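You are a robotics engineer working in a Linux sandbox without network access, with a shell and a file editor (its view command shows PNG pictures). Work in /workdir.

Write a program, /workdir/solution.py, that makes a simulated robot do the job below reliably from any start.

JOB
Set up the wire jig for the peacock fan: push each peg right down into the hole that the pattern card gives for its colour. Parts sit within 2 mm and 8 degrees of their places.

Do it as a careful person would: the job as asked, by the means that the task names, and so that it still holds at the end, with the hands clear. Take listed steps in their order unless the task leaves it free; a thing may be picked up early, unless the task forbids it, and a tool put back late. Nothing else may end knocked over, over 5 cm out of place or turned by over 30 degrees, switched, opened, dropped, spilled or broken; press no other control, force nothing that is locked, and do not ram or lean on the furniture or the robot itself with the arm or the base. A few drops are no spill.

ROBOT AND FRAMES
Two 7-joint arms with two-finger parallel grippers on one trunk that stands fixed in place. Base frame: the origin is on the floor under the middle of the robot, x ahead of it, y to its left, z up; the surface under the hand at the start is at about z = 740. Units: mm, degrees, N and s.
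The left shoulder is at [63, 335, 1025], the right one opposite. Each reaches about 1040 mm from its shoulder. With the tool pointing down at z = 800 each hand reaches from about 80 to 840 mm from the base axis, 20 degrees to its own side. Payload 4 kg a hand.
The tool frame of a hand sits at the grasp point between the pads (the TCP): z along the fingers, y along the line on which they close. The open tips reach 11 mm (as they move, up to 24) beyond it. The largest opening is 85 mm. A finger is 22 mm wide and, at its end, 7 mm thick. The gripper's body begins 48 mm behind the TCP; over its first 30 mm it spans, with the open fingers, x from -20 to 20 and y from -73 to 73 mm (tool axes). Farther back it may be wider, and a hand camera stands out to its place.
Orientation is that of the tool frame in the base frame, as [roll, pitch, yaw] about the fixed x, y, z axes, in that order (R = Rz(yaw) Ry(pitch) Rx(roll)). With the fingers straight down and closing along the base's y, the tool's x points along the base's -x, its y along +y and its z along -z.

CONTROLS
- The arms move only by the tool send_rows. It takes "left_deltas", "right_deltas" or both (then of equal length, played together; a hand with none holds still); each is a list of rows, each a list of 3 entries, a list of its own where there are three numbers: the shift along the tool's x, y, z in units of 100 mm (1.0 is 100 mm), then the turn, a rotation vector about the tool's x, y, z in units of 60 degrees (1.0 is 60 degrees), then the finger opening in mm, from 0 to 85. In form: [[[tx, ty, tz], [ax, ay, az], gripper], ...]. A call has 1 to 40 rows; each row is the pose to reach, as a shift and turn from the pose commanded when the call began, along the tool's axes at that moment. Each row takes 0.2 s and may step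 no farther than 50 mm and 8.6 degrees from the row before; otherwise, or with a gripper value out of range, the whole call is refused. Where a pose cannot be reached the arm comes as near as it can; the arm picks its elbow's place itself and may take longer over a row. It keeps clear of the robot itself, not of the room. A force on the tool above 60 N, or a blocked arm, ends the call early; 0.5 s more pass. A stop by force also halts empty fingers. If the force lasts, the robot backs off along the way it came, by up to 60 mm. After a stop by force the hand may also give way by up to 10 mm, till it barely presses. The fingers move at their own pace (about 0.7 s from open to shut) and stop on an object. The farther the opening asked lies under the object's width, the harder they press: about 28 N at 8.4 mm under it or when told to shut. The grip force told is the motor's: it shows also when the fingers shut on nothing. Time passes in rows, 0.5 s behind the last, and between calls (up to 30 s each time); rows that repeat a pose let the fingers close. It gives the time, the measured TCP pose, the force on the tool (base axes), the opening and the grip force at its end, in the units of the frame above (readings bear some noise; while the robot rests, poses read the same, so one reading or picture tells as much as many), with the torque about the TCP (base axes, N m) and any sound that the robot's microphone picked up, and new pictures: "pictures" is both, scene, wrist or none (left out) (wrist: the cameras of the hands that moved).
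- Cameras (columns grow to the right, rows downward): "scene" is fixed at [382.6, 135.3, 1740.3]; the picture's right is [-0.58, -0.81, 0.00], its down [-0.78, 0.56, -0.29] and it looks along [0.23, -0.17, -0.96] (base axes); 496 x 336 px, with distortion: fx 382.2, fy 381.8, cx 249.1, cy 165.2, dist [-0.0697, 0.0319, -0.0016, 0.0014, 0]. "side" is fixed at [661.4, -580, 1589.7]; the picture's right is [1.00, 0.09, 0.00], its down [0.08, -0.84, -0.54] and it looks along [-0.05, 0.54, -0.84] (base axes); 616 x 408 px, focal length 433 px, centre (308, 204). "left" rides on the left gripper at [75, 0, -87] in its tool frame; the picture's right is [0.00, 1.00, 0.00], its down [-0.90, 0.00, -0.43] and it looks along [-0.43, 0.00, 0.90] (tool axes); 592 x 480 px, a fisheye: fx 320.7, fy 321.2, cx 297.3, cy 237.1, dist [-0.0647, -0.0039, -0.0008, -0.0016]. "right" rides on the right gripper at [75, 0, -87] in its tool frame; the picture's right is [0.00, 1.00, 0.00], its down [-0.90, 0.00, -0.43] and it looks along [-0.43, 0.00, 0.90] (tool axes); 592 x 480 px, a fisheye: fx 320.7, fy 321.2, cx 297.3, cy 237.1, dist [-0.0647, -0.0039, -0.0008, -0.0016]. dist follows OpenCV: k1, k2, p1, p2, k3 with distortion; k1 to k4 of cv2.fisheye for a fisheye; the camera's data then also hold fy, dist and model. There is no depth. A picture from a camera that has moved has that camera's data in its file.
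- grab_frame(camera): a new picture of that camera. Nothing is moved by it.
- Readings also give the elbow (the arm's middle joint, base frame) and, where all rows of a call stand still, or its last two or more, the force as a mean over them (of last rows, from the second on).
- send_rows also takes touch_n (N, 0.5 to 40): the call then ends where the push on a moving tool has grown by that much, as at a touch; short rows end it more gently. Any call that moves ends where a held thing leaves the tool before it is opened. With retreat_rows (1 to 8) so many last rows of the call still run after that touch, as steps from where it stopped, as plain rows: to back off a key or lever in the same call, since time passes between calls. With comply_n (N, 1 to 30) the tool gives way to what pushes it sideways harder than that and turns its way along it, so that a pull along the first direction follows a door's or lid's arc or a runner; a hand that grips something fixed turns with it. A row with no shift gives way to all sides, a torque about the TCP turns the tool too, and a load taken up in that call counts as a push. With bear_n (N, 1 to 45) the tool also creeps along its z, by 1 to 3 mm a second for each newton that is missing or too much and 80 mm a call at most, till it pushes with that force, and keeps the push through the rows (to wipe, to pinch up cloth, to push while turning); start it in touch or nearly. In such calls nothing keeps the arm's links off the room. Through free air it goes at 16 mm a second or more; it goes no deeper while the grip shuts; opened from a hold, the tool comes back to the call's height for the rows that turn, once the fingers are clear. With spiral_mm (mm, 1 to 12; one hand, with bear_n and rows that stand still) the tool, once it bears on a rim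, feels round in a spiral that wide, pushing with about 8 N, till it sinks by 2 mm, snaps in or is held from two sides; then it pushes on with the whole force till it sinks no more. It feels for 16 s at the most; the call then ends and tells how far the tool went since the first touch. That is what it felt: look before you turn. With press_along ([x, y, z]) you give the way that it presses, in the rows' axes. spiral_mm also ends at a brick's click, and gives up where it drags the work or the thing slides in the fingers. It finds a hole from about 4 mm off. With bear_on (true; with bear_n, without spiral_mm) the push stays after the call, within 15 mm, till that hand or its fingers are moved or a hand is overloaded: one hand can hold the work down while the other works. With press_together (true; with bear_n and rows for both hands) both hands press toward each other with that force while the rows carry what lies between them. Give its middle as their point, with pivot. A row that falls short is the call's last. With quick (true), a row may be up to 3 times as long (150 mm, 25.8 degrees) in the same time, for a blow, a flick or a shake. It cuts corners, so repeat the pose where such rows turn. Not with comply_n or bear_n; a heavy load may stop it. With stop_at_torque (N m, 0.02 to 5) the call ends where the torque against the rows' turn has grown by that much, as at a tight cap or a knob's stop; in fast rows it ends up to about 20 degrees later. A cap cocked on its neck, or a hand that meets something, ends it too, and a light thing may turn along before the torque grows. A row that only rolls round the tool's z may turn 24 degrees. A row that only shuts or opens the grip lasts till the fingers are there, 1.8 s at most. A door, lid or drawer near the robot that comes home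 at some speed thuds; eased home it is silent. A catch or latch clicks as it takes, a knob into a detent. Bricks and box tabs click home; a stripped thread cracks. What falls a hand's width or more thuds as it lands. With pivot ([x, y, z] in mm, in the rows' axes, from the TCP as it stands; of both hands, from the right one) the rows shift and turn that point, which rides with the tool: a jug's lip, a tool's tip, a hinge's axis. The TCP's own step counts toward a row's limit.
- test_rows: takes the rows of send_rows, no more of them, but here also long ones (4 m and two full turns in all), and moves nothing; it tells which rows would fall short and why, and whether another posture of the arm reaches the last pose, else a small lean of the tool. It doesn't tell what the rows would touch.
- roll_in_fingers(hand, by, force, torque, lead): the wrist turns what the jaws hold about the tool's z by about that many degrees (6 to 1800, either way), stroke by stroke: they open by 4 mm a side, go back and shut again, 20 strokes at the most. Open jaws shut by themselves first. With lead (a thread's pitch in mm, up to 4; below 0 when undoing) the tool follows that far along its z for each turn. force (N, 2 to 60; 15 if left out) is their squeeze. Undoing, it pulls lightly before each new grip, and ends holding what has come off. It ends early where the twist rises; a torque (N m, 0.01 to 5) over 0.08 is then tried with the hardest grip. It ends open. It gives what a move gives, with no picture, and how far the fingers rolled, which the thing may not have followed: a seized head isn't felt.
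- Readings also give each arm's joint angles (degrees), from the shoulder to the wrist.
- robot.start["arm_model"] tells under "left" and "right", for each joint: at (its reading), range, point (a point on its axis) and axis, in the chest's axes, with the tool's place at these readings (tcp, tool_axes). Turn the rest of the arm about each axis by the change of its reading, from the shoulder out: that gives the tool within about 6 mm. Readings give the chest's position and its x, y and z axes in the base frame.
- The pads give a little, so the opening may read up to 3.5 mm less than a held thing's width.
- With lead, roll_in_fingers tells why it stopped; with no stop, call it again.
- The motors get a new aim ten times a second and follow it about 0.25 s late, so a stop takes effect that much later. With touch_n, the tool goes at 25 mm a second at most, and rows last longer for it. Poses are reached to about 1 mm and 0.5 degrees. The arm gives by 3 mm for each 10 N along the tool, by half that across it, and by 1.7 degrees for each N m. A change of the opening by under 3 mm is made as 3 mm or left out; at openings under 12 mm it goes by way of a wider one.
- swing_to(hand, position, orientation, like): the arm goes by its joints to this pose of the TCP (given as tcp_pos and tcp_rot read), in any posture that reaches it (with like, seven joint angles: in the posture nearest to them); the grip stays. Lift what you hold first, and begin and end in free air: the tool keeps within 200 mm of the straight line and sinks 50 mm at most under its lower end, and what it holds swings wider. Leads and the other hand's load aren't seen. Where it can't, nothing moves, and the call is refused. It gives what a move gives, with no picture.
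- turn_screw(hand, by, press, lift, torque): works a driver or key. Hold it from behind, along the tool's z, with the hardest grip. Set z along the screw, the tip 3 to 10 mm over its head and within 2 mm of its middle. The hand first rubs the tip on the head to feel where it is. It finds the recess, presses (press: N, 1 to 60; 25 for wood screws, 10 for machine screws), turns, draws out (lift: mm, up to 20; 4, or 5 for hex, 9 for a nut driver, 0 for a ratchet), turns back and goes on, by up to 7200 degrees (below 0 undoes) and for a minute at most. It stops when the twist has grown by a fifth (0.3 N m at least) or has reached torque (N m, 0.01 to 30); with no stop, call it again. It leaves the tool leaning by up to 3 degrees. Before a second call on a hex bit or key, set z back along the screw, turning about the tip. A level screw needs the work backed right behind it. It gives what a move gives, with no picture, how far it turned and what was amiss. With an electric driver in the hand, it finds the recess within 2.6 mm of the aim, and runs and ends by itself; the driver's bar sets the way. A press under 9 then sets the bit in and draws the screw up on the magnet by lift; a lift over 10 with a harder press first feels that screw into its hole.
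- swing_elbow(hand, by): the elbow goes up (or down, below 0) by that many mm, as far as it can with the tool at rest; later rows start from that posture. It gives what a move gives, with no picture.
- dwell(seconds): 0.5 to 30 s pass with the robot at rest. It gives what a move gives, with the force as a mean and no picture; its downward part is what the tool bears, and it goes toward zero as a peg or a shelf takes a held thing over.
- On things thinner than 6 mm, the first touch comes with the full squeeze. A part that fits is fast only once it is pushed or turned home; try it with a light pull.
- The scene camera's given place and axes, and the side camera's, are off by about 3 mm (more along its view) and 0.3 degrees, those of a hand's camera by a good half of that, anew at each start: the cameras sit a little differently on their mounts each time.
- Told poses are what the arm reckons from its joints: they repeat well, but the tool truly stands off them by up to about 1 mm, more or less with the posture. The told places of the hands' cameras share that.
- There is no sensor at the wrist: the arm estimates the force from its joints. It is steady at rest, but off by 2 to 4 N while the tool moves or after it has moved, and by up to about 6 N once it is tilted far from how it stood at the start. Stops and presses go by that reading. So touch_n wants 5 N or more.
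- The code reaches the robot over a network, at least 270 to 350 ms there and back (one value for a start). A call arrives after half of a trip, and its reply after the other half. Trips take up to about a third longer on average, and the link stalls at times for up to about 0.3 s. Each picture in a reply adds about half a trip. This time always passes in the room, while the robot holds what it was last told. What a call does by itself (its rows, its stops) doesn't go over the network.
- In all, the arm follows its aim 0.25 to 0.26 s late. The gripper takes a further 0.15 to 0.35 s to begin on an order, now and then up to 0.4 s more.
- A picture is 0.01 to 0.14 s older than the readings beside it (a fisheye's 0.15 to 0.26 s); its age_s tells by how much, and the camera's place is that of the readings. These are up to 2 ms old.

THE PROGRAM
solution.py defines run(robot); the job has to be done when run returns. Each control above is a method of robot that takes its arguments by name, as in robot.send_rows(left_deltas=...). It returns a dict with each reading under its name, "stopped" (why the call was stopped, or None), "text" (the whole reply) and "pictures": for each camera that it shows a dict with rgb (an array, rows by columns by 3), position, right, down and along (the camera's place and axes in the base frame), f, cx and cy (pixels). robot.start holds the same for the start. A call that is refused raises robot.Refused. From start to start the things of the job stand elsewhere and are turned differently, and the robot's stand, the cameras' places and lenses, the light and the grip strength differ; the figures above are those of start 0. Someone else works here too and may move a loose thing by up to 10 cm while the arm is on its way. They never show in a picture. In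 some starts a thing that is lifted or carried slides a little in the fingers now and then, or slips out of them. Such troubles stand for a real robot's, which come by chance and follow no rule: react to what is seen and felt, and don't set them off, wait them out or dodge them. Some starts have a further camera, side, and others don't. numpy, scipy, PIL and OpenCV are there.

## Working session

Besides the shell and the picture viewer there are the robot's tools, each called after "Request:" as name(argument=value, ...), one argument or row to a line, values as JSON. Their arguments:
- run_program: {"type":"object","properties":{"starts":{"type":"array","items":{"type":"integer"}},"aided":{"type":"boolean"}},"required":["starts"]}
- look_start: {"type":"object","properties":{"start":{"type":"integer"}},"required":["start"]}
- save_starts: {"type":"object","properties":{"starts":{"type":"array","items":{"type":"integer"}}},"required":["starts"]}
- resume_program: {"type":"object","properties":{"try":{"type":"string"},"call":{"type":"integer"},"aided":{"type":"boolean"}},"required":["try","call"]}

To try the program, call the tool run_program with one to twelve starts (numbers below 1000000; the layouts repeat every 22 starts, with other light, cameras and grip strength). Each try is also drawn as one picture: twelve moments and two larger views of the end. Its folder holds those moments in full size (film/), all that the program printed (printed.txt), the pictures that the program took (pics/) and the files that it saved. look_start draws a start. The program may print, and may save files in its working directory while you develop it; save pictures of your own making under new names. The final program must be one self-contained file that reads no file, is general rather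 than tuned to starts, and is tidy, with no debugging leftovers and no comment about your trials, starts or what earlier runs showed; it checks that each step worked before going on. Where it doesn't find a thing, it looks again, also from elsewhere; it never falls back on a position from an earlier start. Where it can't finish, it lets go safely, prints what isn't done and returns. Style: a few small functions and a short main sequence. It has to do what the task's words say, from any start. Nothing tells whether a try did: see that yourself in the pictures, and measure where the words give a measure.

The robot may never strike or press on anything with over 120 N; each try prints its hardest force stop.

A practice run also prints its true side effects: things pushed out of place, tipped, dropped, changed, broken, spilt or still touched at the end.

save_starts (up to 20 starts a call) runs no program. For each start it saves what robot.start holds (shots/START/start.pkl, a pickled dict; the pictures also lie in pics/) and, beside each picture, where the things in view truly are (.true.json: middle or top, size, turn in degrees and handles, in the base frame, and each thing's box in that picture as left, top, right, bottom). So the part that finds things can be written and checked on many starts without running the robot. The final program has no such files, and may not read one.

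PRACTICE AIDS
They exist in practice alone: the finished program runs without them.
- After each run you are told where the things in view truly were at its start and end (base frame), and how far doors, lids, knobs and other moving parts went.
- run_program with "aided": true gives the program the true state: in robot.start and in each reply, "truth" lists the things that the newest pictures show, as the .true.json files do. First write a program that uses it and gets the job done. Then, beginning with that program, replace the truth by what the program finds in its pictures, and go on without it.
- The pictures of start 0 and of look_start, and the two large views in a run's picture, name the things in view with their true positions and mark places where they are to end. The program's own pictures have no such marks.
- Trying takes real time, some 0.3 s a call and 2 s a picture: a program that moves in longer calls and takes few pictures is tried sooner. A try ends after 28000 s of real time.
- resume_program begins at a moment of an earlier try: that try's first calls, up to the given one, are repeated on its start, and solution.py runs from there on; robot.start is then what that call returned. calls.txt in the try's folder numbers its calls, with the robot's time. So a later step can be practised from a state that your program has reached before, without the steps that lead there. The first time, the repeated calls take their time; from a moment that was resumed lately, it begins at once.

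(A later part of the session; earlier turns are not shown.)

```bash
cd /workdir && wc -l src/*.py && cat dev/build.sh dev/dbg.sh && cat src/a_head.py src/b_vision.py
```

```text
   80 src/a_head.py
  392 src/b_vision.py
   96 src/c_room.py
  180 src/d_arm.py
  164 src/e_plan.py
  273 src/f_steps.py
 1185 total
#!/bin/sh
cd /workdir && cat src/[a-y]_*.py > dev/sol.py
#!/bin/sh
cd /workdir && dev/build.sh && cat dev/sol.py dev/z_debug.py > solution.py
"""Sets up the wire jig: reads the pattern card and pushes each peg into the hole for its colour.

Upright pegs go straight to the jig. Any other is first stood on its pin on a free part of the table:
it is taken with the hand leaning one way and put down with the hand leaning the other way, if need be
after being laid out for that. All places come from the pictures of the hands' cameras.
"""
from contextlib import suppress
from dataclasses import dataclass
from functools import lru_cache
from itertools import combinations, islice, product

import cv2
import numpy as np
from numpy.linalg import norm
from scipy.optimize import least_squares
from scipy.spatial import cKDTree
from scipy.spatial.transform import Rotation

# Sizes of the parts in mm. Places on a level are complex numbers, x + iy.
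TABLE, JIG_TOP, BLOCK_TOP, CLUTTER_TOP = 740.0, 754.0, 756.0, 820.0
RADIUS = {"blue": 15.0, "teal": 11.0, "purple": 8.5, "gold": 7.0}
HALF_BODY, PIN, CHAMFER = 11.0, 10.0, 0.7
GRID = np.array([complex(column - 4, row - 3) for row in range(7) for column in range(9)])
JIG_PITCH, JIG_HALF = 22.0, 116 + 94j
JIG_HOLES, JIG_BAR = JIG_PITCH * GRID, np.linspace(-100, 100, 21) - 86j
JIG_RIM = np.append(np.linspace(-108, 108, 10) + 88j, np.add.outer((-108, 108), np.linspace(-75j, 75j, 8)))
BLOCK_PITCH, BLOCK_HALF = 53.5, 80 + 82j
BLOCK_HOLES = np.array([complex(52 * i, 55 * j) for i in (-1, 0, 1) for j in (-1, 0, 1)])
CARD_DOTS, CARD_MIDDLE, CARD_HALF = 28.6 * GRID + 112j, 48 + 85j, 210 + 97j
CARD_BAR_LENGTH, CARD_BAR_Z, CARD_SLOPE = 284.0, 767.0, np.radians(60)

# The hand in its tool frame, and the room that it is given.
OPEN, TIP, WRIST = 85.0, 24.0, 309.5
CAMERA, SIGHT = np.array([75.0, 0, -87]), np.array([-0.3, 0, 0.954])
HOME_JOINTS, ARM_ROOM, HOVER = [0, 20, 0, 100, 0, 60, 0], 530, 55
PUSH = 20  # N, to press a peg right down
# From roomy to tight: spare opening, margin beside the hand, gap under it, cost.
FITS = ((12, 5, 2.0, 0), (10, 3, 1.5, 1), (7, 2, 1.5, 2.5), (6, 1, 1.0, 5))
SURVEY = ((340 + 370j, 5), (690 + 380j, 25), (690 + 100j, 25), (430 + 145j, 15))
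UP = np.array([0.0, 0.0, 1.0])


class Trouble(Exception):
    """A step did not work."""


class OutOfReach(Trouble):
    """The arm can't follow the way to a pose."""


def flat(points):
    return points[..., 0] + 1j * points[..., 1]


def at_level(places, z):
    return np.stack(np.broadcast_arrays(np.real(places), np.imag(places), z), -1)


def unit(vectors):
    return vectors / norm(vectors, axis=-1, keepdims=True)


def heading(degrees):
    return np.exp(1j * np.radians(degrees))


def wrapped(degrees):
    return (degrees + 180) % 360 - 180


def hole_name(hole):
    return f"{'ABCDEFG'[hole // 9]}{hole % 9 + 1}"


def frames(axes, up=UP):
    """Axes whose z lies along the given ones and whose y is level."""
    level = unit(np.cross(up + (1e-6, 0, 0), axes))
    return np.stack([np.cross(level, axes), level, axes], -1)


# ---------------------------------------------------------------- pictures

@dataclass
class Blob:
    """A patch of one colour: the ray to its middle and the planes that touch its outline."""
    colour: str
    view: "View"
    ray: np.ndarray
    normals: np.ndarray
    size: float

    @property
    def eye(self):
        return self.view.eye

    def shows(self, point, within=4.5):
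        """Whether this may be a peg at the point, by its direction and its size."""
        way, radius = point - self.eye, RADIUS[self.colour]
        size = self.size * (way @ self.ray)
        return norm(np.cross(way, self.ray)) < within and 0.75 * radius < size < np.hypot(radius, HALF_BODY) + 1.5


class View:
    """A picture of a hand's fisheye camera; mount is the error of the camera's told place."""

    def __init__(self, picture, mount):
        left, _, right = np.linalg.svd(np.array([picture[k] for k in ("right", "down", "along")]).T)
        self.told = np.array(picture["position"], float), left @ right
        self.focal = np.array([picture["f"], picture["fy"]])
        self.centre = np.array([picture["cx"], picture["cy"]])
        self.bend = np.append(picture["dist"][::-1], 1.0)
        self.rgb = cv2.GaussianBlur(picture["rgb"].astype(np.float32), (0, 0), 0.7)
        self.correct(mount)
        self.scores = colour_scores(self.rgb)
        self.dots = dark_dots(self.rgb)

    def correct(self, mount):
        eye, axes = self.told
        self.eye = eye + axes @ mount[:3]
        self.axes = axes @ Rotation.from_rotvec(mount[3:], degrees=True).as_matrix()

    def pixels(self, points):
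        local = (points - self.eye) @ self.axes
        aside = norm(local[..., :2], axis=-1, keepdims=True) + 1e-9
        angle = np.minimum(np.arctan2(aside, local[..., 2:]), 1.5)
        return local[..., :2] / aside * angle * np.polyval(self.bend, angle**2) * self.focal + self.centre

    def rays(self, pixels):
        offset = (pixels - self.centre) / self.focal
        angle = bent = norm(offset, axis=-1, keepdims=True) + 1e-9
        for _ in range(10):
            angle = bent / np.polyval(self.bend, np.minimum(angle, 1.5)**2)
        return np.concatenate([offset / bent * np.sin(angle), np.cos(angle)], -1) @ self.axes.T

    def on_level(self, pixels, z):
        rays = self.rays(pixels)
        return flat(self.eye + rays * (z - self.eye[2]) / np.minimum(rays[..., 2:], -0.05))

    def sample(self, image, points):
        """The image's values where the points show; 0 outside the picture."""
        where = self.pixels(points).astype(np.float32).reshape(-1, points.shape[-2], 2)
        values = cv2.remap(image.astype(np.float32), where, None, cv2.INTER_LINEAR)
        return values.reshape(points.shape[:-1] + image.shape[2:])

    def clear(self, pixels):
        """Whether the pixels are in the picture and not behind the open fingers."""
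        offset = (pixels - self.centre) / self.focal
        aside, down = abs(offset[..., 0]), offset[..., 1]
        inside = (pixels > 2).all(-1) & (pixels[..., 0] < self.rgb.shape[1] - 2) & (np.hypot(aside, down) < 0.95)
        return inside & ((down < 0.13) | (down < 0.55) & (aside < 0.29))

    def holes(self, z):
        """The pixels of those dark dots that have the size of a hole on the level z."""
        pixels, extent = self.dots
        reach = norm(at_level(self.on_level(pixels, z), z) - self.eye, axis=1)
        return pixels[(reach < 450) & ((extent - 1.5) * reach / self.focal[0] < 6.5)]

    def blobs(self, colours=RADIUS):
        found = []
        for colour in colours:
            score = self.scores[colour]
            count, labels, boxes, _ = cv2.connectedComponentsWithStats((score > 0).astype(np.uint8), connectivity=4)
            for label, (x, y, width, height, area) in enumerate(boxes[1:], 1):
                if area < 20 or not self.clear(np.array([(x, y), (x + width, y + height), (x, y + height)])).all():
                    continue
                window = np.s_[y - 2:y + height + 2, x - 2:x + width + 2]
                own = np.where(labels[window] == label, score[window], -np.abs(score[window]))
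                inside = cv2.findNonZero((cv2.resize(own, None, fx=4, fy=4) > 0).astype(np.uint8))
                if inside is not None:
                    found.append(self.outline(colour, (cv2.convexHull(inside)[:, 0] + 0.5) / 4 + (x - 2.5, y - 2.5)))
        return found

    def outline(self, colour, hull):
        rays = self.rays(hull)
        middle = unit(rays.mean(0))
        turns = heading(np.arange(0, 360, 11.25))
        across = unit(np.cross(middle, self.axes[:, 0]))
        outward = np.outer(turns.real, across) + np.outer(turns.imag, np.cross(middle, across))
        reach = (outward @ rays.T / (rays @ middle)).max(1)
        ray = unit(middle + 2 * reach @ outward / len(reach))
        return Blob(colour, self, ray, unit(outward - np.outer(reach, middle)), reach.mean())


def disc(radius):
    return cv2.getStructuringElement(cv2.MORPH_ELLIPSE, (2 * radius + 1, 2 * radius + 1))


def colour_scores(rgb):
    """For each colour an image that is positive where it shows; the wood gives the white balance."""
    logs = np.log(rgb + 6)
    red, yellow = logs[..., 0] - logs[..., 1], logs[..., 1] - logs[..., 2]
    wood = (red > 0.2) & (yellow > 0.3) & (rgb[..., 0] > 60)
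    if wood.mean() > 0.05:
        red, yellow = red - np.median(red[wood]) + 0.33, yellow - np.median(yellow[wood]) + 0.5
    green, light = yellow - 1.5 * red, rgb.max(-1)

    def near(mask, radius):
        return cv2.dilate((mask & (light > 30)).astype(np.float32), disc(radius)) - 0.5

    def rising(image, least):
        return image - np.maximum(least, 0.35 * cv2.dilate(image, disc(2)))

    bar = (red > 0.5) & (yellow > 0.03) & (light > 100)
    limits = {
        "gold": [near((green > 0.18) & (yellow > 0.55) & (red > 0.1), 6), rising(np.minimum(green, 0.5), 0.125), yellow - 0.4, red],
        "teal": [near((red < -0.3) & (yellow > -0.15), 6), rising(green, 0.17), 0.25 - red, 0.55 - yellow],
        "blue": [near((yellow < -0.3) & (red < 0.1), 8), np.clip((100 - light) / 100, -0.1, 0.3) - yellow, 0.3 - red,
                 np.maximum(cv2.dilate(yellow, disc(8)) - 0.25, -0.15) - yellow],
        "purple": [near((yellow < -0.2) & (red > 0.3), 6), rising(-green, 0.25), -near(bar, 2)],
        "red": [red - 0.5, yellow, 0.33 - yellow],
        "wood": [red - 0.17, 0.6 - red, yellow - 0.3],
    }
    return {name: np.min(parts, axis=0) for name, parts in limits.items()}


def dark_dots(rgb):
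    """Middles and extents, in pixels, of the dark spots on a light ground."""
    light = rgb.max(-1)
    ground = cv2.morphologyEx(light, cv2.MORPH_CLOSE, disc(9))
    depth = np.where(ground > 45, 0.7 - light / (ground + 1), 0)
    count, labels, boxes, _ = cv2.connectedComponentsWithStats((depth > 0).astype(np.uint8))
    rows, columns = np.nonzero(labels)
    weights = np.minimum(depth[rows, columns], 0.25)
    total, x, y = (np.bincount(labels[rows, columns], weights * v, count)[1:] for v in (1, columns, rows))
    keep = total > 0.1
    return np.stack([x / total, y / total], 1)[keep], boxes[1:, 2:4].max(1)[keep]


# ---------------------------------------------------------------- the boards

@dataclass
class Board:
    """The jig or a block on the table."""
    centre: complex
    turn: complex

    def place(self, local):
        return self.centre + self.turn * local

    def local(self, places):
        return (places - self.centre) / self.turn

    def covers(self, places, half):
        local = self.local(places)
        return (abs(local.real) < half.real) & (abs(local.imag) < half.imag)

    def matches(self, other, within=8):
        return other is not None and abs(self.centre - other.centre) + 80 * abs(self.turn - other.turn) < within

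    def pairs(self, places, holes, within):
        """Which of the places lie at a hole, and those holes."""
        gaps = abs(self.local(places)[:, None] - holes)
        near = gaps.min(1) < within
        return near, holes[gaps.argmin(1)[near]]

    def fitted(self, places, holes):
        board = self
        for within in (3.5, 2.5, 1.8):
            near, own = board.pairs(places, holes, within)
            if len(set(own)) > 2:
                turn = np.vdot(own - own.mean(), places[near])
                board = Board(places[near].mean() - turn / abs(turn) * own.mean(), turn / abs(turn))
        return board


def board_guesses(places, holes, pitch):
    """The ways to lay a board's holes on many of the places, with the number of holes that are met."""
    steps = (places[:, None] - places).ravel()
    steps = steps[abs(abs(steps) - pitch) < 3][:1500]
    if len(steps) < 8:
        return []
    quarters = (steps / abs(steps))**4
    alike = abs(quarters[:, None] - quarters) < 0.3
    first = np.exp(1j * np.angle(quarters[alike[alike.sum(1).argmax()]].sum()) / 4)
    guesses = []
    for turn in first * 1j**np.arange(4):
        centres = (places[:, None] - turn * holes).ravel()
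        points = at_level(centres, 0)
        votes = cKDTree(points).query_ball_point(points, 3, return_length=True)
        for _ in range(25):
            board = Board(centres[votes.argmax()], turn).fitted(places, holes)
            guesses.append((len(set(board.pairs(places, holes, 2.5)[1])), board))
            votes[abs(centres - centres[votes.argmax()]) < 10] = 0
    return guesses


def find_jig(views, known=None):
    """The jig, told by its holes, its red bar and its rim, or None. A tie goes to its known place."""
    places = np.concatenate([view.on_level(view.holes(JIG_TOP), JIG_TOP) for view in views])
    rated = []
    for met, board in board_guesses(places, JIG_HOLES, JIG_PITCH):
        bar, rim = (at_level(board.place(line), JIG_TOP) for line in (JIG_BAR, JIG_RIM))
        red = np.any([view.sample(view.scores["red"], bar) > 0 for view in views], 0).sum()
        bare = np.any([view.sample(view.scores["wood"], rim) > 0 for view in views], 0).sum()
        rated.append((met + red - bare + 3 * board.matches(known), met, board))
    rated.sort(key=lambda entry: -entry[0])
    if not rated or rated[0][1] < 16:
        return None
    score, _, best = rated[0]
    rivals = [s for s, _, other in rated if not other.matches(best)]
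    return best if score >= max(rivals, default=0) + 3 else None


def find_blocks(views, pegs, jig):
    """The blocks, told by their holes and the pegs that stand in them."""
    places = [view.on_level(view.holes(BLOCK_TOP), BLOCK_TOP) for view in views]
    places = np.concatenate(places + [[flat(peg.centre) for peg in pegs if peg.stands_on(BLOCK_TOP)]])
    places = places[~jig.covers(places, JIG_HALF + 15 + 15j)]
    blocks = []
    for side in (places[places.imag > jig.centre.imag], places[places.imag < jig.centre.imag]):
        met, board = max(board_guesses(side, BLOCK_HOLES, BLOCK_PITCH), key=lambda guess: guess[0], default=(0, None))
        if met >= 7:
            blocks.append(board)
    return blocks


def mount_error(views, jig):
    """The error of a camera's told place and axes, from views of the jig with the hand rolled."""
    matches = []
    for view in views:
        pixels = view.holes(JIG_TOP)
        places = view.on_level(pixels, JIG_TOP)
        near, holes = jig.fitted(places, JIG_HOLES).pairs(places, JIG_HOLES, 2.5)
        matches.append((view, pixels[near], holes))

    def misfit(guess):
        mount, wobbles = guess[:6], guess[9:].reshape(-1, 6)
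        board = Board(jig.centre + complex(*guess[6:8]), jig.turn * heading(guess[8]))
        errors = [mount / (2, 2, 3, 0.3, 0.3, 0.3), (wobbles / (0.3, 0.3, 0.3, 0.05, 0.05, 0.05)).ravel()]
        for (view, pixels, holes), wobble in zip(matches, wobbles):
            view.correct(mount + wobble)
            errors.append((view.pixels(at_level(board.place(holes), JIG_TOP)) - pixels).ravel() / 0.3)
        return np.concatenate(errors)

    return least_squares(misfit, np.zeros(9 + 6 * len(views)), loss="soft_l1").x[:6]


def on_card(card, local):
    """Points on the card's sloping face."""
    places = card.place(local.real + 1j * local.imag * np.cos(CARD_SLOPE))
    return at_level(places, CARD_BAR_Z + local.imag * np.sin(CARD_SLOPE))


def read_pattern(view):
    """The card's place (at the middle of its red bar) and {hole: colour}, if every hole on it can be read."""
    count, labels = cv2.connectedComponents((view.scores["red"] > 0).astype(np.uint8))
    for label in range(1, count):
        places = view.on_level(np.argwhere(labels == label)[:, ::-1], CARD_BAR_Z)
        turn = np.exp(0.5j * np.angle(np.sum((places - places.mean())**2)))
        turn *= np.copysign(1, ((places.mean() - flat(view.eye)) / turn).imag)
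        along = ((places - places.mean()) / turn).real
        if abs(np.ptp(along) - CARD_BAR_LENGTH) > 15:
            continue
        card, pattern = Board(places.mean() + turn * (along.min() + along.max()) / 2, turn), {}
        for colour, radius in RADIUS.items():
            rings = on_card(card, CARD_DOTS[:, None] + 0.6 * radius * heading(np.arange(0, 360, 30)))
            share = (view.sample(view.scores[colour], rings) > 0).mean(1)
            pattern.update((int(hole), colour) for hole in np.flatnonzero(share > 0.6))
        gaps = cKDTree(view.dots[0]).query(view.pixels(on_card(card, CARD_DOTS)))[0]
        if pattern and all(gap < 4 or hole in pattern for hole, gap in enumerate(gaps)):
            return card, pattern
    return None


# ---------------------------------------------------------------- the pegs

@dataclass(eq=False)
class Peg:
    """centre is the middle of the body; axis points from there to the pin."""
    colour: str
    centre: np.ndarray
    axis: np.ndarray

    @property
    def radius(self):
        return RADIUS[self.colour]

    @property
    def upright(self):
        return self.axis[2] < -0.99

    def stands_on(self, z):
        return abs(self.axis[2]) > 0.99 and abs(self.centre[2] - HALF_BODY - z) < 6.5

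    def parts(self):
        """Points on the rims of the body and of the pin."""
        ring = at_level(heading(np.arange(0, 360, 30)), 0) @ frames(self.axis).T
        return [self.centre + np.concatenate([radius * ring + end * self.axis for end in (-HALF_BODY, length)])
                for radius, length in ((self.radius, HALF_BODY), (2, HALF_BODY + PIN))]


def fit_body(blobs, axes, z=None):
    """The cylinder along one of the axes that best touches the blobs' outlines: misfit, centre and axis."""
    normals = np.concatenate([blob.normals for blob in blobs])
    along = np.abs(axes @ normals.T)
    across = np.sqrt(np.maximum(1 - along**2, 0))
    wanted = np.concatenate([blob.normals @ blob.eye for blob in blobs]) - (
        HALF_BODY * along + RADIUS[blobs[0].colour] * across - CHAMFER * along * across)
    model = np.column_stack([normals, np.ones(len(normals))])  # the last unknown is the outline's blur
    prior = np.array([1e-9, 1e-9, 1e-9 if z is None else 1e3, 4])
    trust = np.where(normals[:, 2] < -0.1, 0.3, 1)  # the lower rim lies in shade
    agreement = np.ones_like(wanted)
    for _ in range(6):
        weights = trust * agreement
        system = np.einsum("an,ni,nj->aij", weights, model, model, optimize=True) + np.diag(prior)
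        answer = np.linalg.solve(system, ((weights * wanted) @ model + prior * (0, 0, z or 0, 0))[..., None])[..., 0]
        agreement = 1 / (1 + ((answer @ model.T - wanted) / 0.8)**2)
    misfit = np.average(-np.log(agreement), 1, trust)
    return misfit.min(), answer[misfit.argmin(), :3], axes[misfit.argmin()]


def pin_contrast(blobs, centre, axis):
    """How plainly a pin stands out at that end of the body: greyer than its flanks, and lighter or darker."""
    line, contrast = centre + np.outer(HALF_BODY + np.arange(2, 10), axis), []
    for blob in blobs:
        aside = np.outer((-1.5, 0, 1.5, -4.5, 4.5), unit(np.cross(axis, blob.ray) + 1e-6))
        logs = np.log(blob.view.sample(blob.view.rgb, line + aside[:, None]) + 6)
        pin, flanks = logs[:3, None], logs[3:]
        greyer = np.ptp(flanks, axis=-1) - np.ptp(pin, axis=-1)
        apart = np.minimum(greyer, 3 * greyer) + abs(pin - flanks).mean(-1)
        contrast.append(apart.min(1).max(0).clip(0, 0.4).mean())
    return np.mean(contrast)


def fit_peg(blobs):
    """The peg that the blobs show, upright, on its head, lying or leaning, and its misfit."""
    level = at_level(heading(np.arange(180)), 0)
    leaning = unit(np.concatenate([level[::6] * way + rise * UP for way in (1, -1) for rise in (0.35, 0.7, 1.3, 2.5)]))
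    standing, lying = fit_body(blobs, UP[None]), fit_body(blobs, level)
    crosswise = fit_body(blobs, level[abs(level @ lying[2]) < 0.5])
    options = [(standing[0] - 0.2, standing[0], standing[1], -UP)]
    for (misfit, centre, axis), doubt in ((standing, 0), (lying, 0), (crosswise, 0), (fit_body(blobs, leaning), 0.2)):
        for way in (axis, -axis):
            options.append((misfit + doubt - pin_contrast(blobs, centre, way), misfit, centre, way))
    _, misfit, centre, axis = min(options, key=lambda option: option[0])
    return misfit, Peg(blobs[0].colour, centre, axis)


def crossing(blobs):
    """The point nearest to the blobs' rays."""
    across = [np.eye(3) - np.outer(blob.ray, blob.ray) for blob in blobs]
    return np.linalg.solve(sum(across), sum(a @ blob.eye for a, blob in zip(across, blobs)))


def find_pegs(views):
    """The pegs that two or more of the views agree on."""
    blobs = [blob for view in views for blob in view.blobs()]
    groups = set()
    for first, second in combinations(blobs, 2):
        if first.colour == second.colour and first.ray @ second.ray < 0.99:
            point = crossing([first, second])
            if TABLE < point[2] < TABLE + 45 and first.shows(point) and second.shows(point):
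                groups.add(tuple(i for i, b in enumerate(blobs) if b.colour == first.colour and b.shows(point)))
    pegs, used = [], set()
    for group in sorted(groups, key=lambda group: (-len(group), group)):
        if not used & set(group):
            misfit, peg = fit_peg([blobs[i] for i in group])
            if misfit < 1.0 and all(norm(peg.centre - other.centre) > 12 for other in pegs):
                pegs.append(peg)
                used |= set(group)
    return pegs


def find_again(view, peg):
    """The peg's exact place by one more view, or None where it is no longer there."""
    blobs = [blob for blob in view.blobs([peg.colour]) if blob.shows(peg.centre, 6)]
    if len(blobs) != 1:
        return None
    misfit, centre, _ = fit_body(blobs, peg.axis[None], peg.centre[2])
    return Peg(peg.colour, centre, peg.axis) if misfit < 1.0 else None
```

```bash
cd /workdir && cat src/c_room.py src/d_arm.py
```

```text
# ---------------------------------------------------------------- the room

class Room:
    """What is known of the table."""
    CORNER, SHAPE, CELL = 250 - 700j, (1400, 800), 5

    def __init__(self, card, pattern):
        self.card, self.pattern = card, pattern
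        self.jig, self.blocks, self.pegs, self.filled = None, [], [], set()
        rows, columns = np.indices(self.SHAPE)
        self.places = self.CORNER + columns + 1j * rows
        slope = CARD_BAR_Z + 8 + card.local(self.places).imag * np.tan(CARD_SLOPE)
        self.card_heights = np.where(self.under_card(self.places), np.maximum(slope, JIG_TOP), TABLE)
        self.clutter = np.zeros(self.SHAPE, bool)

    def under_card(self, places, margin=0):
        return self.card.covers(places - self.card.turn * CARD_MIDDLE, CARD_HALF + margin * (1 + 1j))

    def cells(self, places):
        offset = places - self.CORNER + (0.5 + 0.5j)
        return (np.clip(offset.imag.astype(int), 0, self.SHAPE[0] - 1),
                np.clip(offset.real.astype(int), 0, self.SHAPE[1] - 1))

    def note_clutter(self, views):
        """Marks the broad patches of the table that show no bare wood and are neither jig nor card."""
        places = self.places[2::self.CELL, 2::self.CELL]
        points = at_level(places, TABLE + 5)
        seen = np.array([view.clear(view.pixels(points)) for view in views])
        bare = seen & np.array([view.sample(view.scores["wood"], points) > 0 for view in views])
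        covered = seen.any(0) & ~bare.any(0) & ~self.jig.covers(places, JIG_HALF + 8 + 8j) & ~self.under_card(places, 20)
        covered = cv2.dilate(cv2.morphologyEx(covered.astype(np.uint8), cv2.MORPH_OPEN, disc(4)), disc(1))
        self.clutter = np.kron(covered, np.ones((self.CELL, self.CELL))) > 0

    def pegs_in(self, views):
        """The pegs that the views show, without the card's discs and patches on other things."""
        pegs = [peg for peg in find_pegs(views) if not self.under_card(flat(peg.centre))]
        return [peg for peg in pegs if peg.centre[2] < BLOCK_TOP or not self.clutter[self.cells(flat(peg.centre))]]

    def boards(self):
        return [(self.jig, JIG_HALF, JIG_TOP)] * bool(self.jig) + [(b, BLOCK_HALF, BLOCK_TOP) for b in self.blocks]

    def settled(self, peg):
        """The peg at the height at which it must rest there."""
        surface = max([top for board, half, top in self.boards() if board.covers(flat(peg.centre), half)], default=TABLE)
        rests = {0: [peg.radius], 1: [HALF_BODY], -1: [HALF_BODY + PIN] + [HALF_BODY] * (surface > TABLE)}
        for z in rests.get(peg.axis[2], []):
            if abs(surface + z - peg.centre[2]) < 5:
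                return Peg(peg.colour, at_level(flat(peg.centre), surface + z), peg.axis)
        return peg

    def seat(self, hole):
        """The peg as it shall stand in that hole."""
        return Peg(self.pattern[hole], at_level(self.jig.place(JIG_HOLES[hole]), JIG_TOP + HALF_BODY), -UP)

    def is_seated(self, peg, hole):
        seat = self.seat(hole)
        return peg.colour == seat.colour and peg.stands_on(JIG_TOP) and abs(flat(peg.centre - seat.centre)) < 8

    def note_pegs(self, pegs):
        """Takes the pegs in, as set or as loose, in place of those known there."""
        for peg in pegs:
            holes = {hole for hole in self.pattern if self.is_seated(peg, hole)}
            self.pegs = [known for known in self.pegs if norm(known.centre - peg.centre) > 13]
            self.filled |= holes
            if not holes:
                self.pegs.append(self.settled(peg))

    def note_blocks(self, blocks):
        self.blocks = [old for old in self.blocks if all(abs(old.centre - new.centre) > 150 for new in blocks)] + blocks

    def open_holes(self, colour=None):
        return [hole for hole in self.pattern if hole not in self.filled and colour in (None, self.pattern[hole])]

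    def leeway(self, colour):
        """The narrowest gap that the pattern leaves beside a peg of that colour."""
        return min(abs(JIG_HOLES[one] - JIG_HOLES[other]) - RADIUS[colour] - RADIUS[self.pattern[other]]
                   for one, other in product(self.pattern, repeat=2) if one != other and self.pattern[one] == colour)

    def relief(self, without=None):
        """For each of the FITS a map of the height of everything but that peg, widened by its margin."""
        heights = np.maximum(self.card_heights, np.where(self.clutter, CLUTTER_TOP, TABLE)).astype(np.float32)
        shapes = [at_level(board.place(np.array([half, -half.conjugate(), -half, half.conjugate()])), top)
                  for board, half, top in self.boards()]
        for peg in self.pegs + [self.seat(hole) for hole in self.filled]:
            shapes += peg.parts() if peg is not without else []
        for points in shapes:
            layer = np.zeros(self.SHAPE, np.uint8)
            cv2.fillConvexPoly(layer, cv2.convexHull(np.stack(self.cells(flat(points))[::-1], 1).astype(np.int32)), 1)
            heights[layer > 0] = np.maximum(heights[layer > 0], points[:, 2].max())
        return [cv2.dilate(heights, disc(margin)) for _, margin, _, _ in FITS]

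    def headroom(self, heights, points):
        """How far the points stay above the map."""
        return (points[:, 2] - heights[self.cells(flat(points))]).min()


# ---------------------------------------------------------------- the arms

@dataclass
class Pose:
    position: np.ndarray
    axes: np.ndarray

    def raised(self, by):
        return Pose(self.position + by * UP, self.axes)

    def carry(self, peg):
        """A peg given in the tool's frame, in the base frame."""
        return Peg(peg.colour, self.position + self.axes @ peg.centre, self.axes @ peg.axis)

    def relative(self, peg):
        """A peg given in the base frame, in the tool's frame."""
        return Peg(peg.colour, (peg.centre - self.position) @ self.axes, peg.axis @ self.axes)


def tool_axes(yaw, lean, roll=0.0):
    """The tool's axes; its camera stands out toward yaw, and its fingers point that way by lean."""
    return Rotation.from_euler("xyz", [180 + roll, -lean, yaw], degrees=True).as_matrix()


def box_points(low, high, step):
    counts = np.ceil(np.subtract(high, low) / step).astype(int) + 1
    points = np.array(list(product(*map(np.linspace, low, high, counts))))
    return points[((points == low) | (points == high)).any(1)]


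@lru_cache
def hand_points(opening):
    """Points on the hand's outside, in the tool's frame."""
    inner = opening / 2
    half = np.concatenate([box_points((-11, inner, 16), (11, inner + 7, TIP), 4),
                           box_points((-11, inner, -17), (11, inner + 13, 17), 6),
                           box_points((-18, 0, -48), (18, inner + 32, -17), 11),
                           box_points((-22, 0, -80), (22, 73, -48), 13),
                           box_points((-57, 0, -125), (40, 44, -81), 15),
                           box_points((64, 0, -120), (100, 16, -85), 12),
                           box_points((-48, 0, -200), (72, 48, -125), 25)])
    return np.concatenate([half, half * (1, -1, 1)])


class Arm:
    def __init__(self, robot, name):
        self.robot, self.name, self.side = robot, name, 1 if name == "left" else -1
        model, chest = robot.start["arm_model"][name], np.array(robot.start["chest axes"]).T
        self.zero, self.limits = np.array(model["at"]), np.array(model["range"])
        self.joint_points = np.array(robot.start["chest position"]) + np.array(model["point"]) @ chest.T
        self.joint_axes = np.array(model["axis"]) @ chest.T
        self.zero_pose = Pose(robot.start["chest position"] + chest @ model["tcp"], chest @ np.array(model["tool_axes"]).T)
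        self.shoulder = self.joint_points[1]
        self.home = Pose(np.array([430, self.side * 335, 950.0]), tool_axes(0, 0))
        self.mount, self.opening, self.held = np.zeros(6), OPEN, None
        self.note(robot.start)

    def note(self, reply, aim=None):
        """Takes the readings. Rows count from the commanded pose, which is kept track of in aim."""
        self.joints, self.width = np.array(reply[f"{self.name}_joint angles"]), reply[f"{self.name}_grip_width"]
        axes = Rotation.from_euler("xyz", reply[f"{self.name}_tcp_rot"], degrees=True).as_matrix()
        self.aim = self.pose = Pose(np.array(reply[f"{self.name}_tcp_pos"], float), axes)
        if aim:
            turn = Rotation.from_matrix(axes.T @ aim.axes).as_rotvec(degrees=True)
            self.aim = Pose(self.pose.position + 0.7 * np.clip(aim.position - self.pose.position, -1.5, 1.5),
                            axes @ Rotation.from_rotvec(0.7 * np.clip(turn, -0.6, 0.6), degrees=True).as_matrix())

    def bearing(self, points):
        return np.angle(flat(points - self.shoulder), deg=True)

    def is_at(self, pose):
        return norm(pose.position - self.aim.position) < 2 and np.allclose(pose.axes, self.aim.axes, atol=0.02)

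    def is_twisted(self):
        return abs(self.joints[2]) > 45 or abs(self.joints[4]) > 70

    def is_home(self):
        return norm(self.pose.position - self.home.position) < 10 and not self.is_twisted()

    def height_over(self, pose):
        return self.pose.position[2] - pose.position[2]

    def angles(self, pose):
        """Yaw, lean and roll, the yaw within half a turn of the way the arm points."""
        roll, pitch, yaw = Rotation.from_matrix(pose.axes).as_euler("xyz", degrees=True)
        bearing = self.bearing(pose.position)
        return np.array([bearing + wrapped(yaw - bearing), -pitch, wrapped(roll - 180)])

    def steps(self, start, goal, stride):
        first, last = self.angles(start), self.angles(goal)
        count = int(max(norm(goal.position - start.position) / stride, norm(last - first) / 6.4)) + 1
        return [Pose(start.position + share * (goal.position - start.position), tool_axes(*(first + share * (last - first))))
                for share in np.arange(1, count + 1) / count]

    def links(self, joints):
        """The tool's pose and each joint's point and axis at these angles."""
        turns = Rotation.from_rotvec(self.joint_axes * (joints - self.zero)[:, None], degrees=True).as_matrix()
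        turn, shift, points, axes = np.eye(3), np.zeros(3), [], []
        for own, point, axis in zip(turns, self.joint_points, self.joint_axes):
            points.append(turn @ point + shift)
            axes.append(turn @ axis)
            turn, shift = turn @ own, shift + turn @ (point - own @ point)
        return Pose(turn @ self.zero_pose.position + shift, turn @ self.zero_pose.axes), np.array(points), np.array(axes)

    def foresee(self, poses, joints=None):
        """The joint angles after rows through the poses; None if a joint runs out or the elbow swings wide."""
        joints = self.joints if joints is None else joints
        for goal in poses:
            for step in self.steps(self.links(joints)[0], goal, 40) + [goal]:
                pose, points, axes = self.links(joints)
                jacobian = np.vstack([np.cross(axes, pose.position - points).T, 300 * axes.T])
                error = np.append(step.position - pose.position, 300 * Rotation.from_matrix(step.axes @ pose.axes.T).as_rotvec())
                joints = joints + np.degrees(jacobian.T @ np.linalg.solve(jacobian @ jacobian.T + np.eye(6), error))
                within = (joints > self.limits[:, 0] + 3) & (joints < self.limits[:, 1] - 3)
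                if not within.all() or abs(points[:, 1]).max() > ARM_ROOM or points[3, 2] < self.shoulder[2] - 20:
                    return None
            if norm(error) > 10:
                return None
        return joints

    def rows(self, poses, **options):
        rows = [[((pose.position - self.aim.position) @ self.aim.axes / 100).tolist(),
                 (Rotation.from_matrix(self.aim.axes.T @ pose.axes).as_rotvec(degrees=True) / 60).tolist(),
                 self.opening] for pose in poses]
        try:
            reply = self.robot.send_rows(**{f"{self.name}_deltas": rows}, **options)
        except self.robot.Refused as refusal:
            raise Trouble(f"a move was refused ({refusal})") from None
        self.note(reply, None if reply["stopped"] or "bear_n" in options else poses[-1])
        return reply["stopped"]

    def feel(self, goal, stride, touch=None):
        """Goes straight toward the goal; tells whether something stopped the hand on the way."""
        poses = self.steps(self.aim, goal, stride)
        options = {"touch_n": touch} if touch else {}
        return any(self.rows(poses[first:first + 40], **options) for first in range(0, len(poses), 40))

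    def move(self, goal, stride=45):
        stopped = self.feel(goal, stride)
        if not stopped and norm(goal.position - self.pose.position) > 3:
            stopped = self.feel(goal, stride)
        if self.held and not self.holds():
            raise Trouble("the peg slipped out")
        if stopped or norm(goal.position - self.pose.position) > 6:
            raise Trouble(f"the {self.name} hand did not get where it was sent")

    def rise(self):
        """Lifts a hand that is down among the things."""
        if self.aim.position[2] < TABLE + 100:
            self.feel(self.aim.raised(min(TABLE + 110 - self.aim.position[2], HOVER)), 20)

    def grip(self, opening):
        if opening != self.opening:
            self.opening = float(opening)
            self.rows([self.aim] * 3)

    def press(self, force, **options):
        """Bears straight down on what is under the held peg."""
        return self.rows([self.aim] * 4, bear_n=force, press_along=(-UP @ self.aim.axes).tolist(), **options)

    def holds(self):
        return self.held is not None and self.width > self.opening + 3

    def go_home(self):
        """Swings to the resting pose with the elbow up, if the other arm leaves room for that."""
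        with suppress(self.robot.Refused):
            self.note(self.robot.swing_to(hand=self.name, position=self.home.position.tolist(),
                                          orientation=[180, 0, 0], like=HOME_JOINTS))

    def look(self):
        return View(self.robot.grab_frame(camera=self.name)["pictures"][self.name], self.mount)

    def viewpoint(self, target, distance, lean=None, aside=0):
        """The pose from which the camera sees the target just over the fingers."""
        if lean is None:
            lean = np.interp(abs(flat(target - self.shoulder)), (250, 320, 480, 750), (-10, 0, 15, 30))
        axes = tool_axes(self.bearing(target), lean)
        return Pose(target - axes @ (CAMERA + distance * SIGHT + (0, aside, 0)), axes)
```

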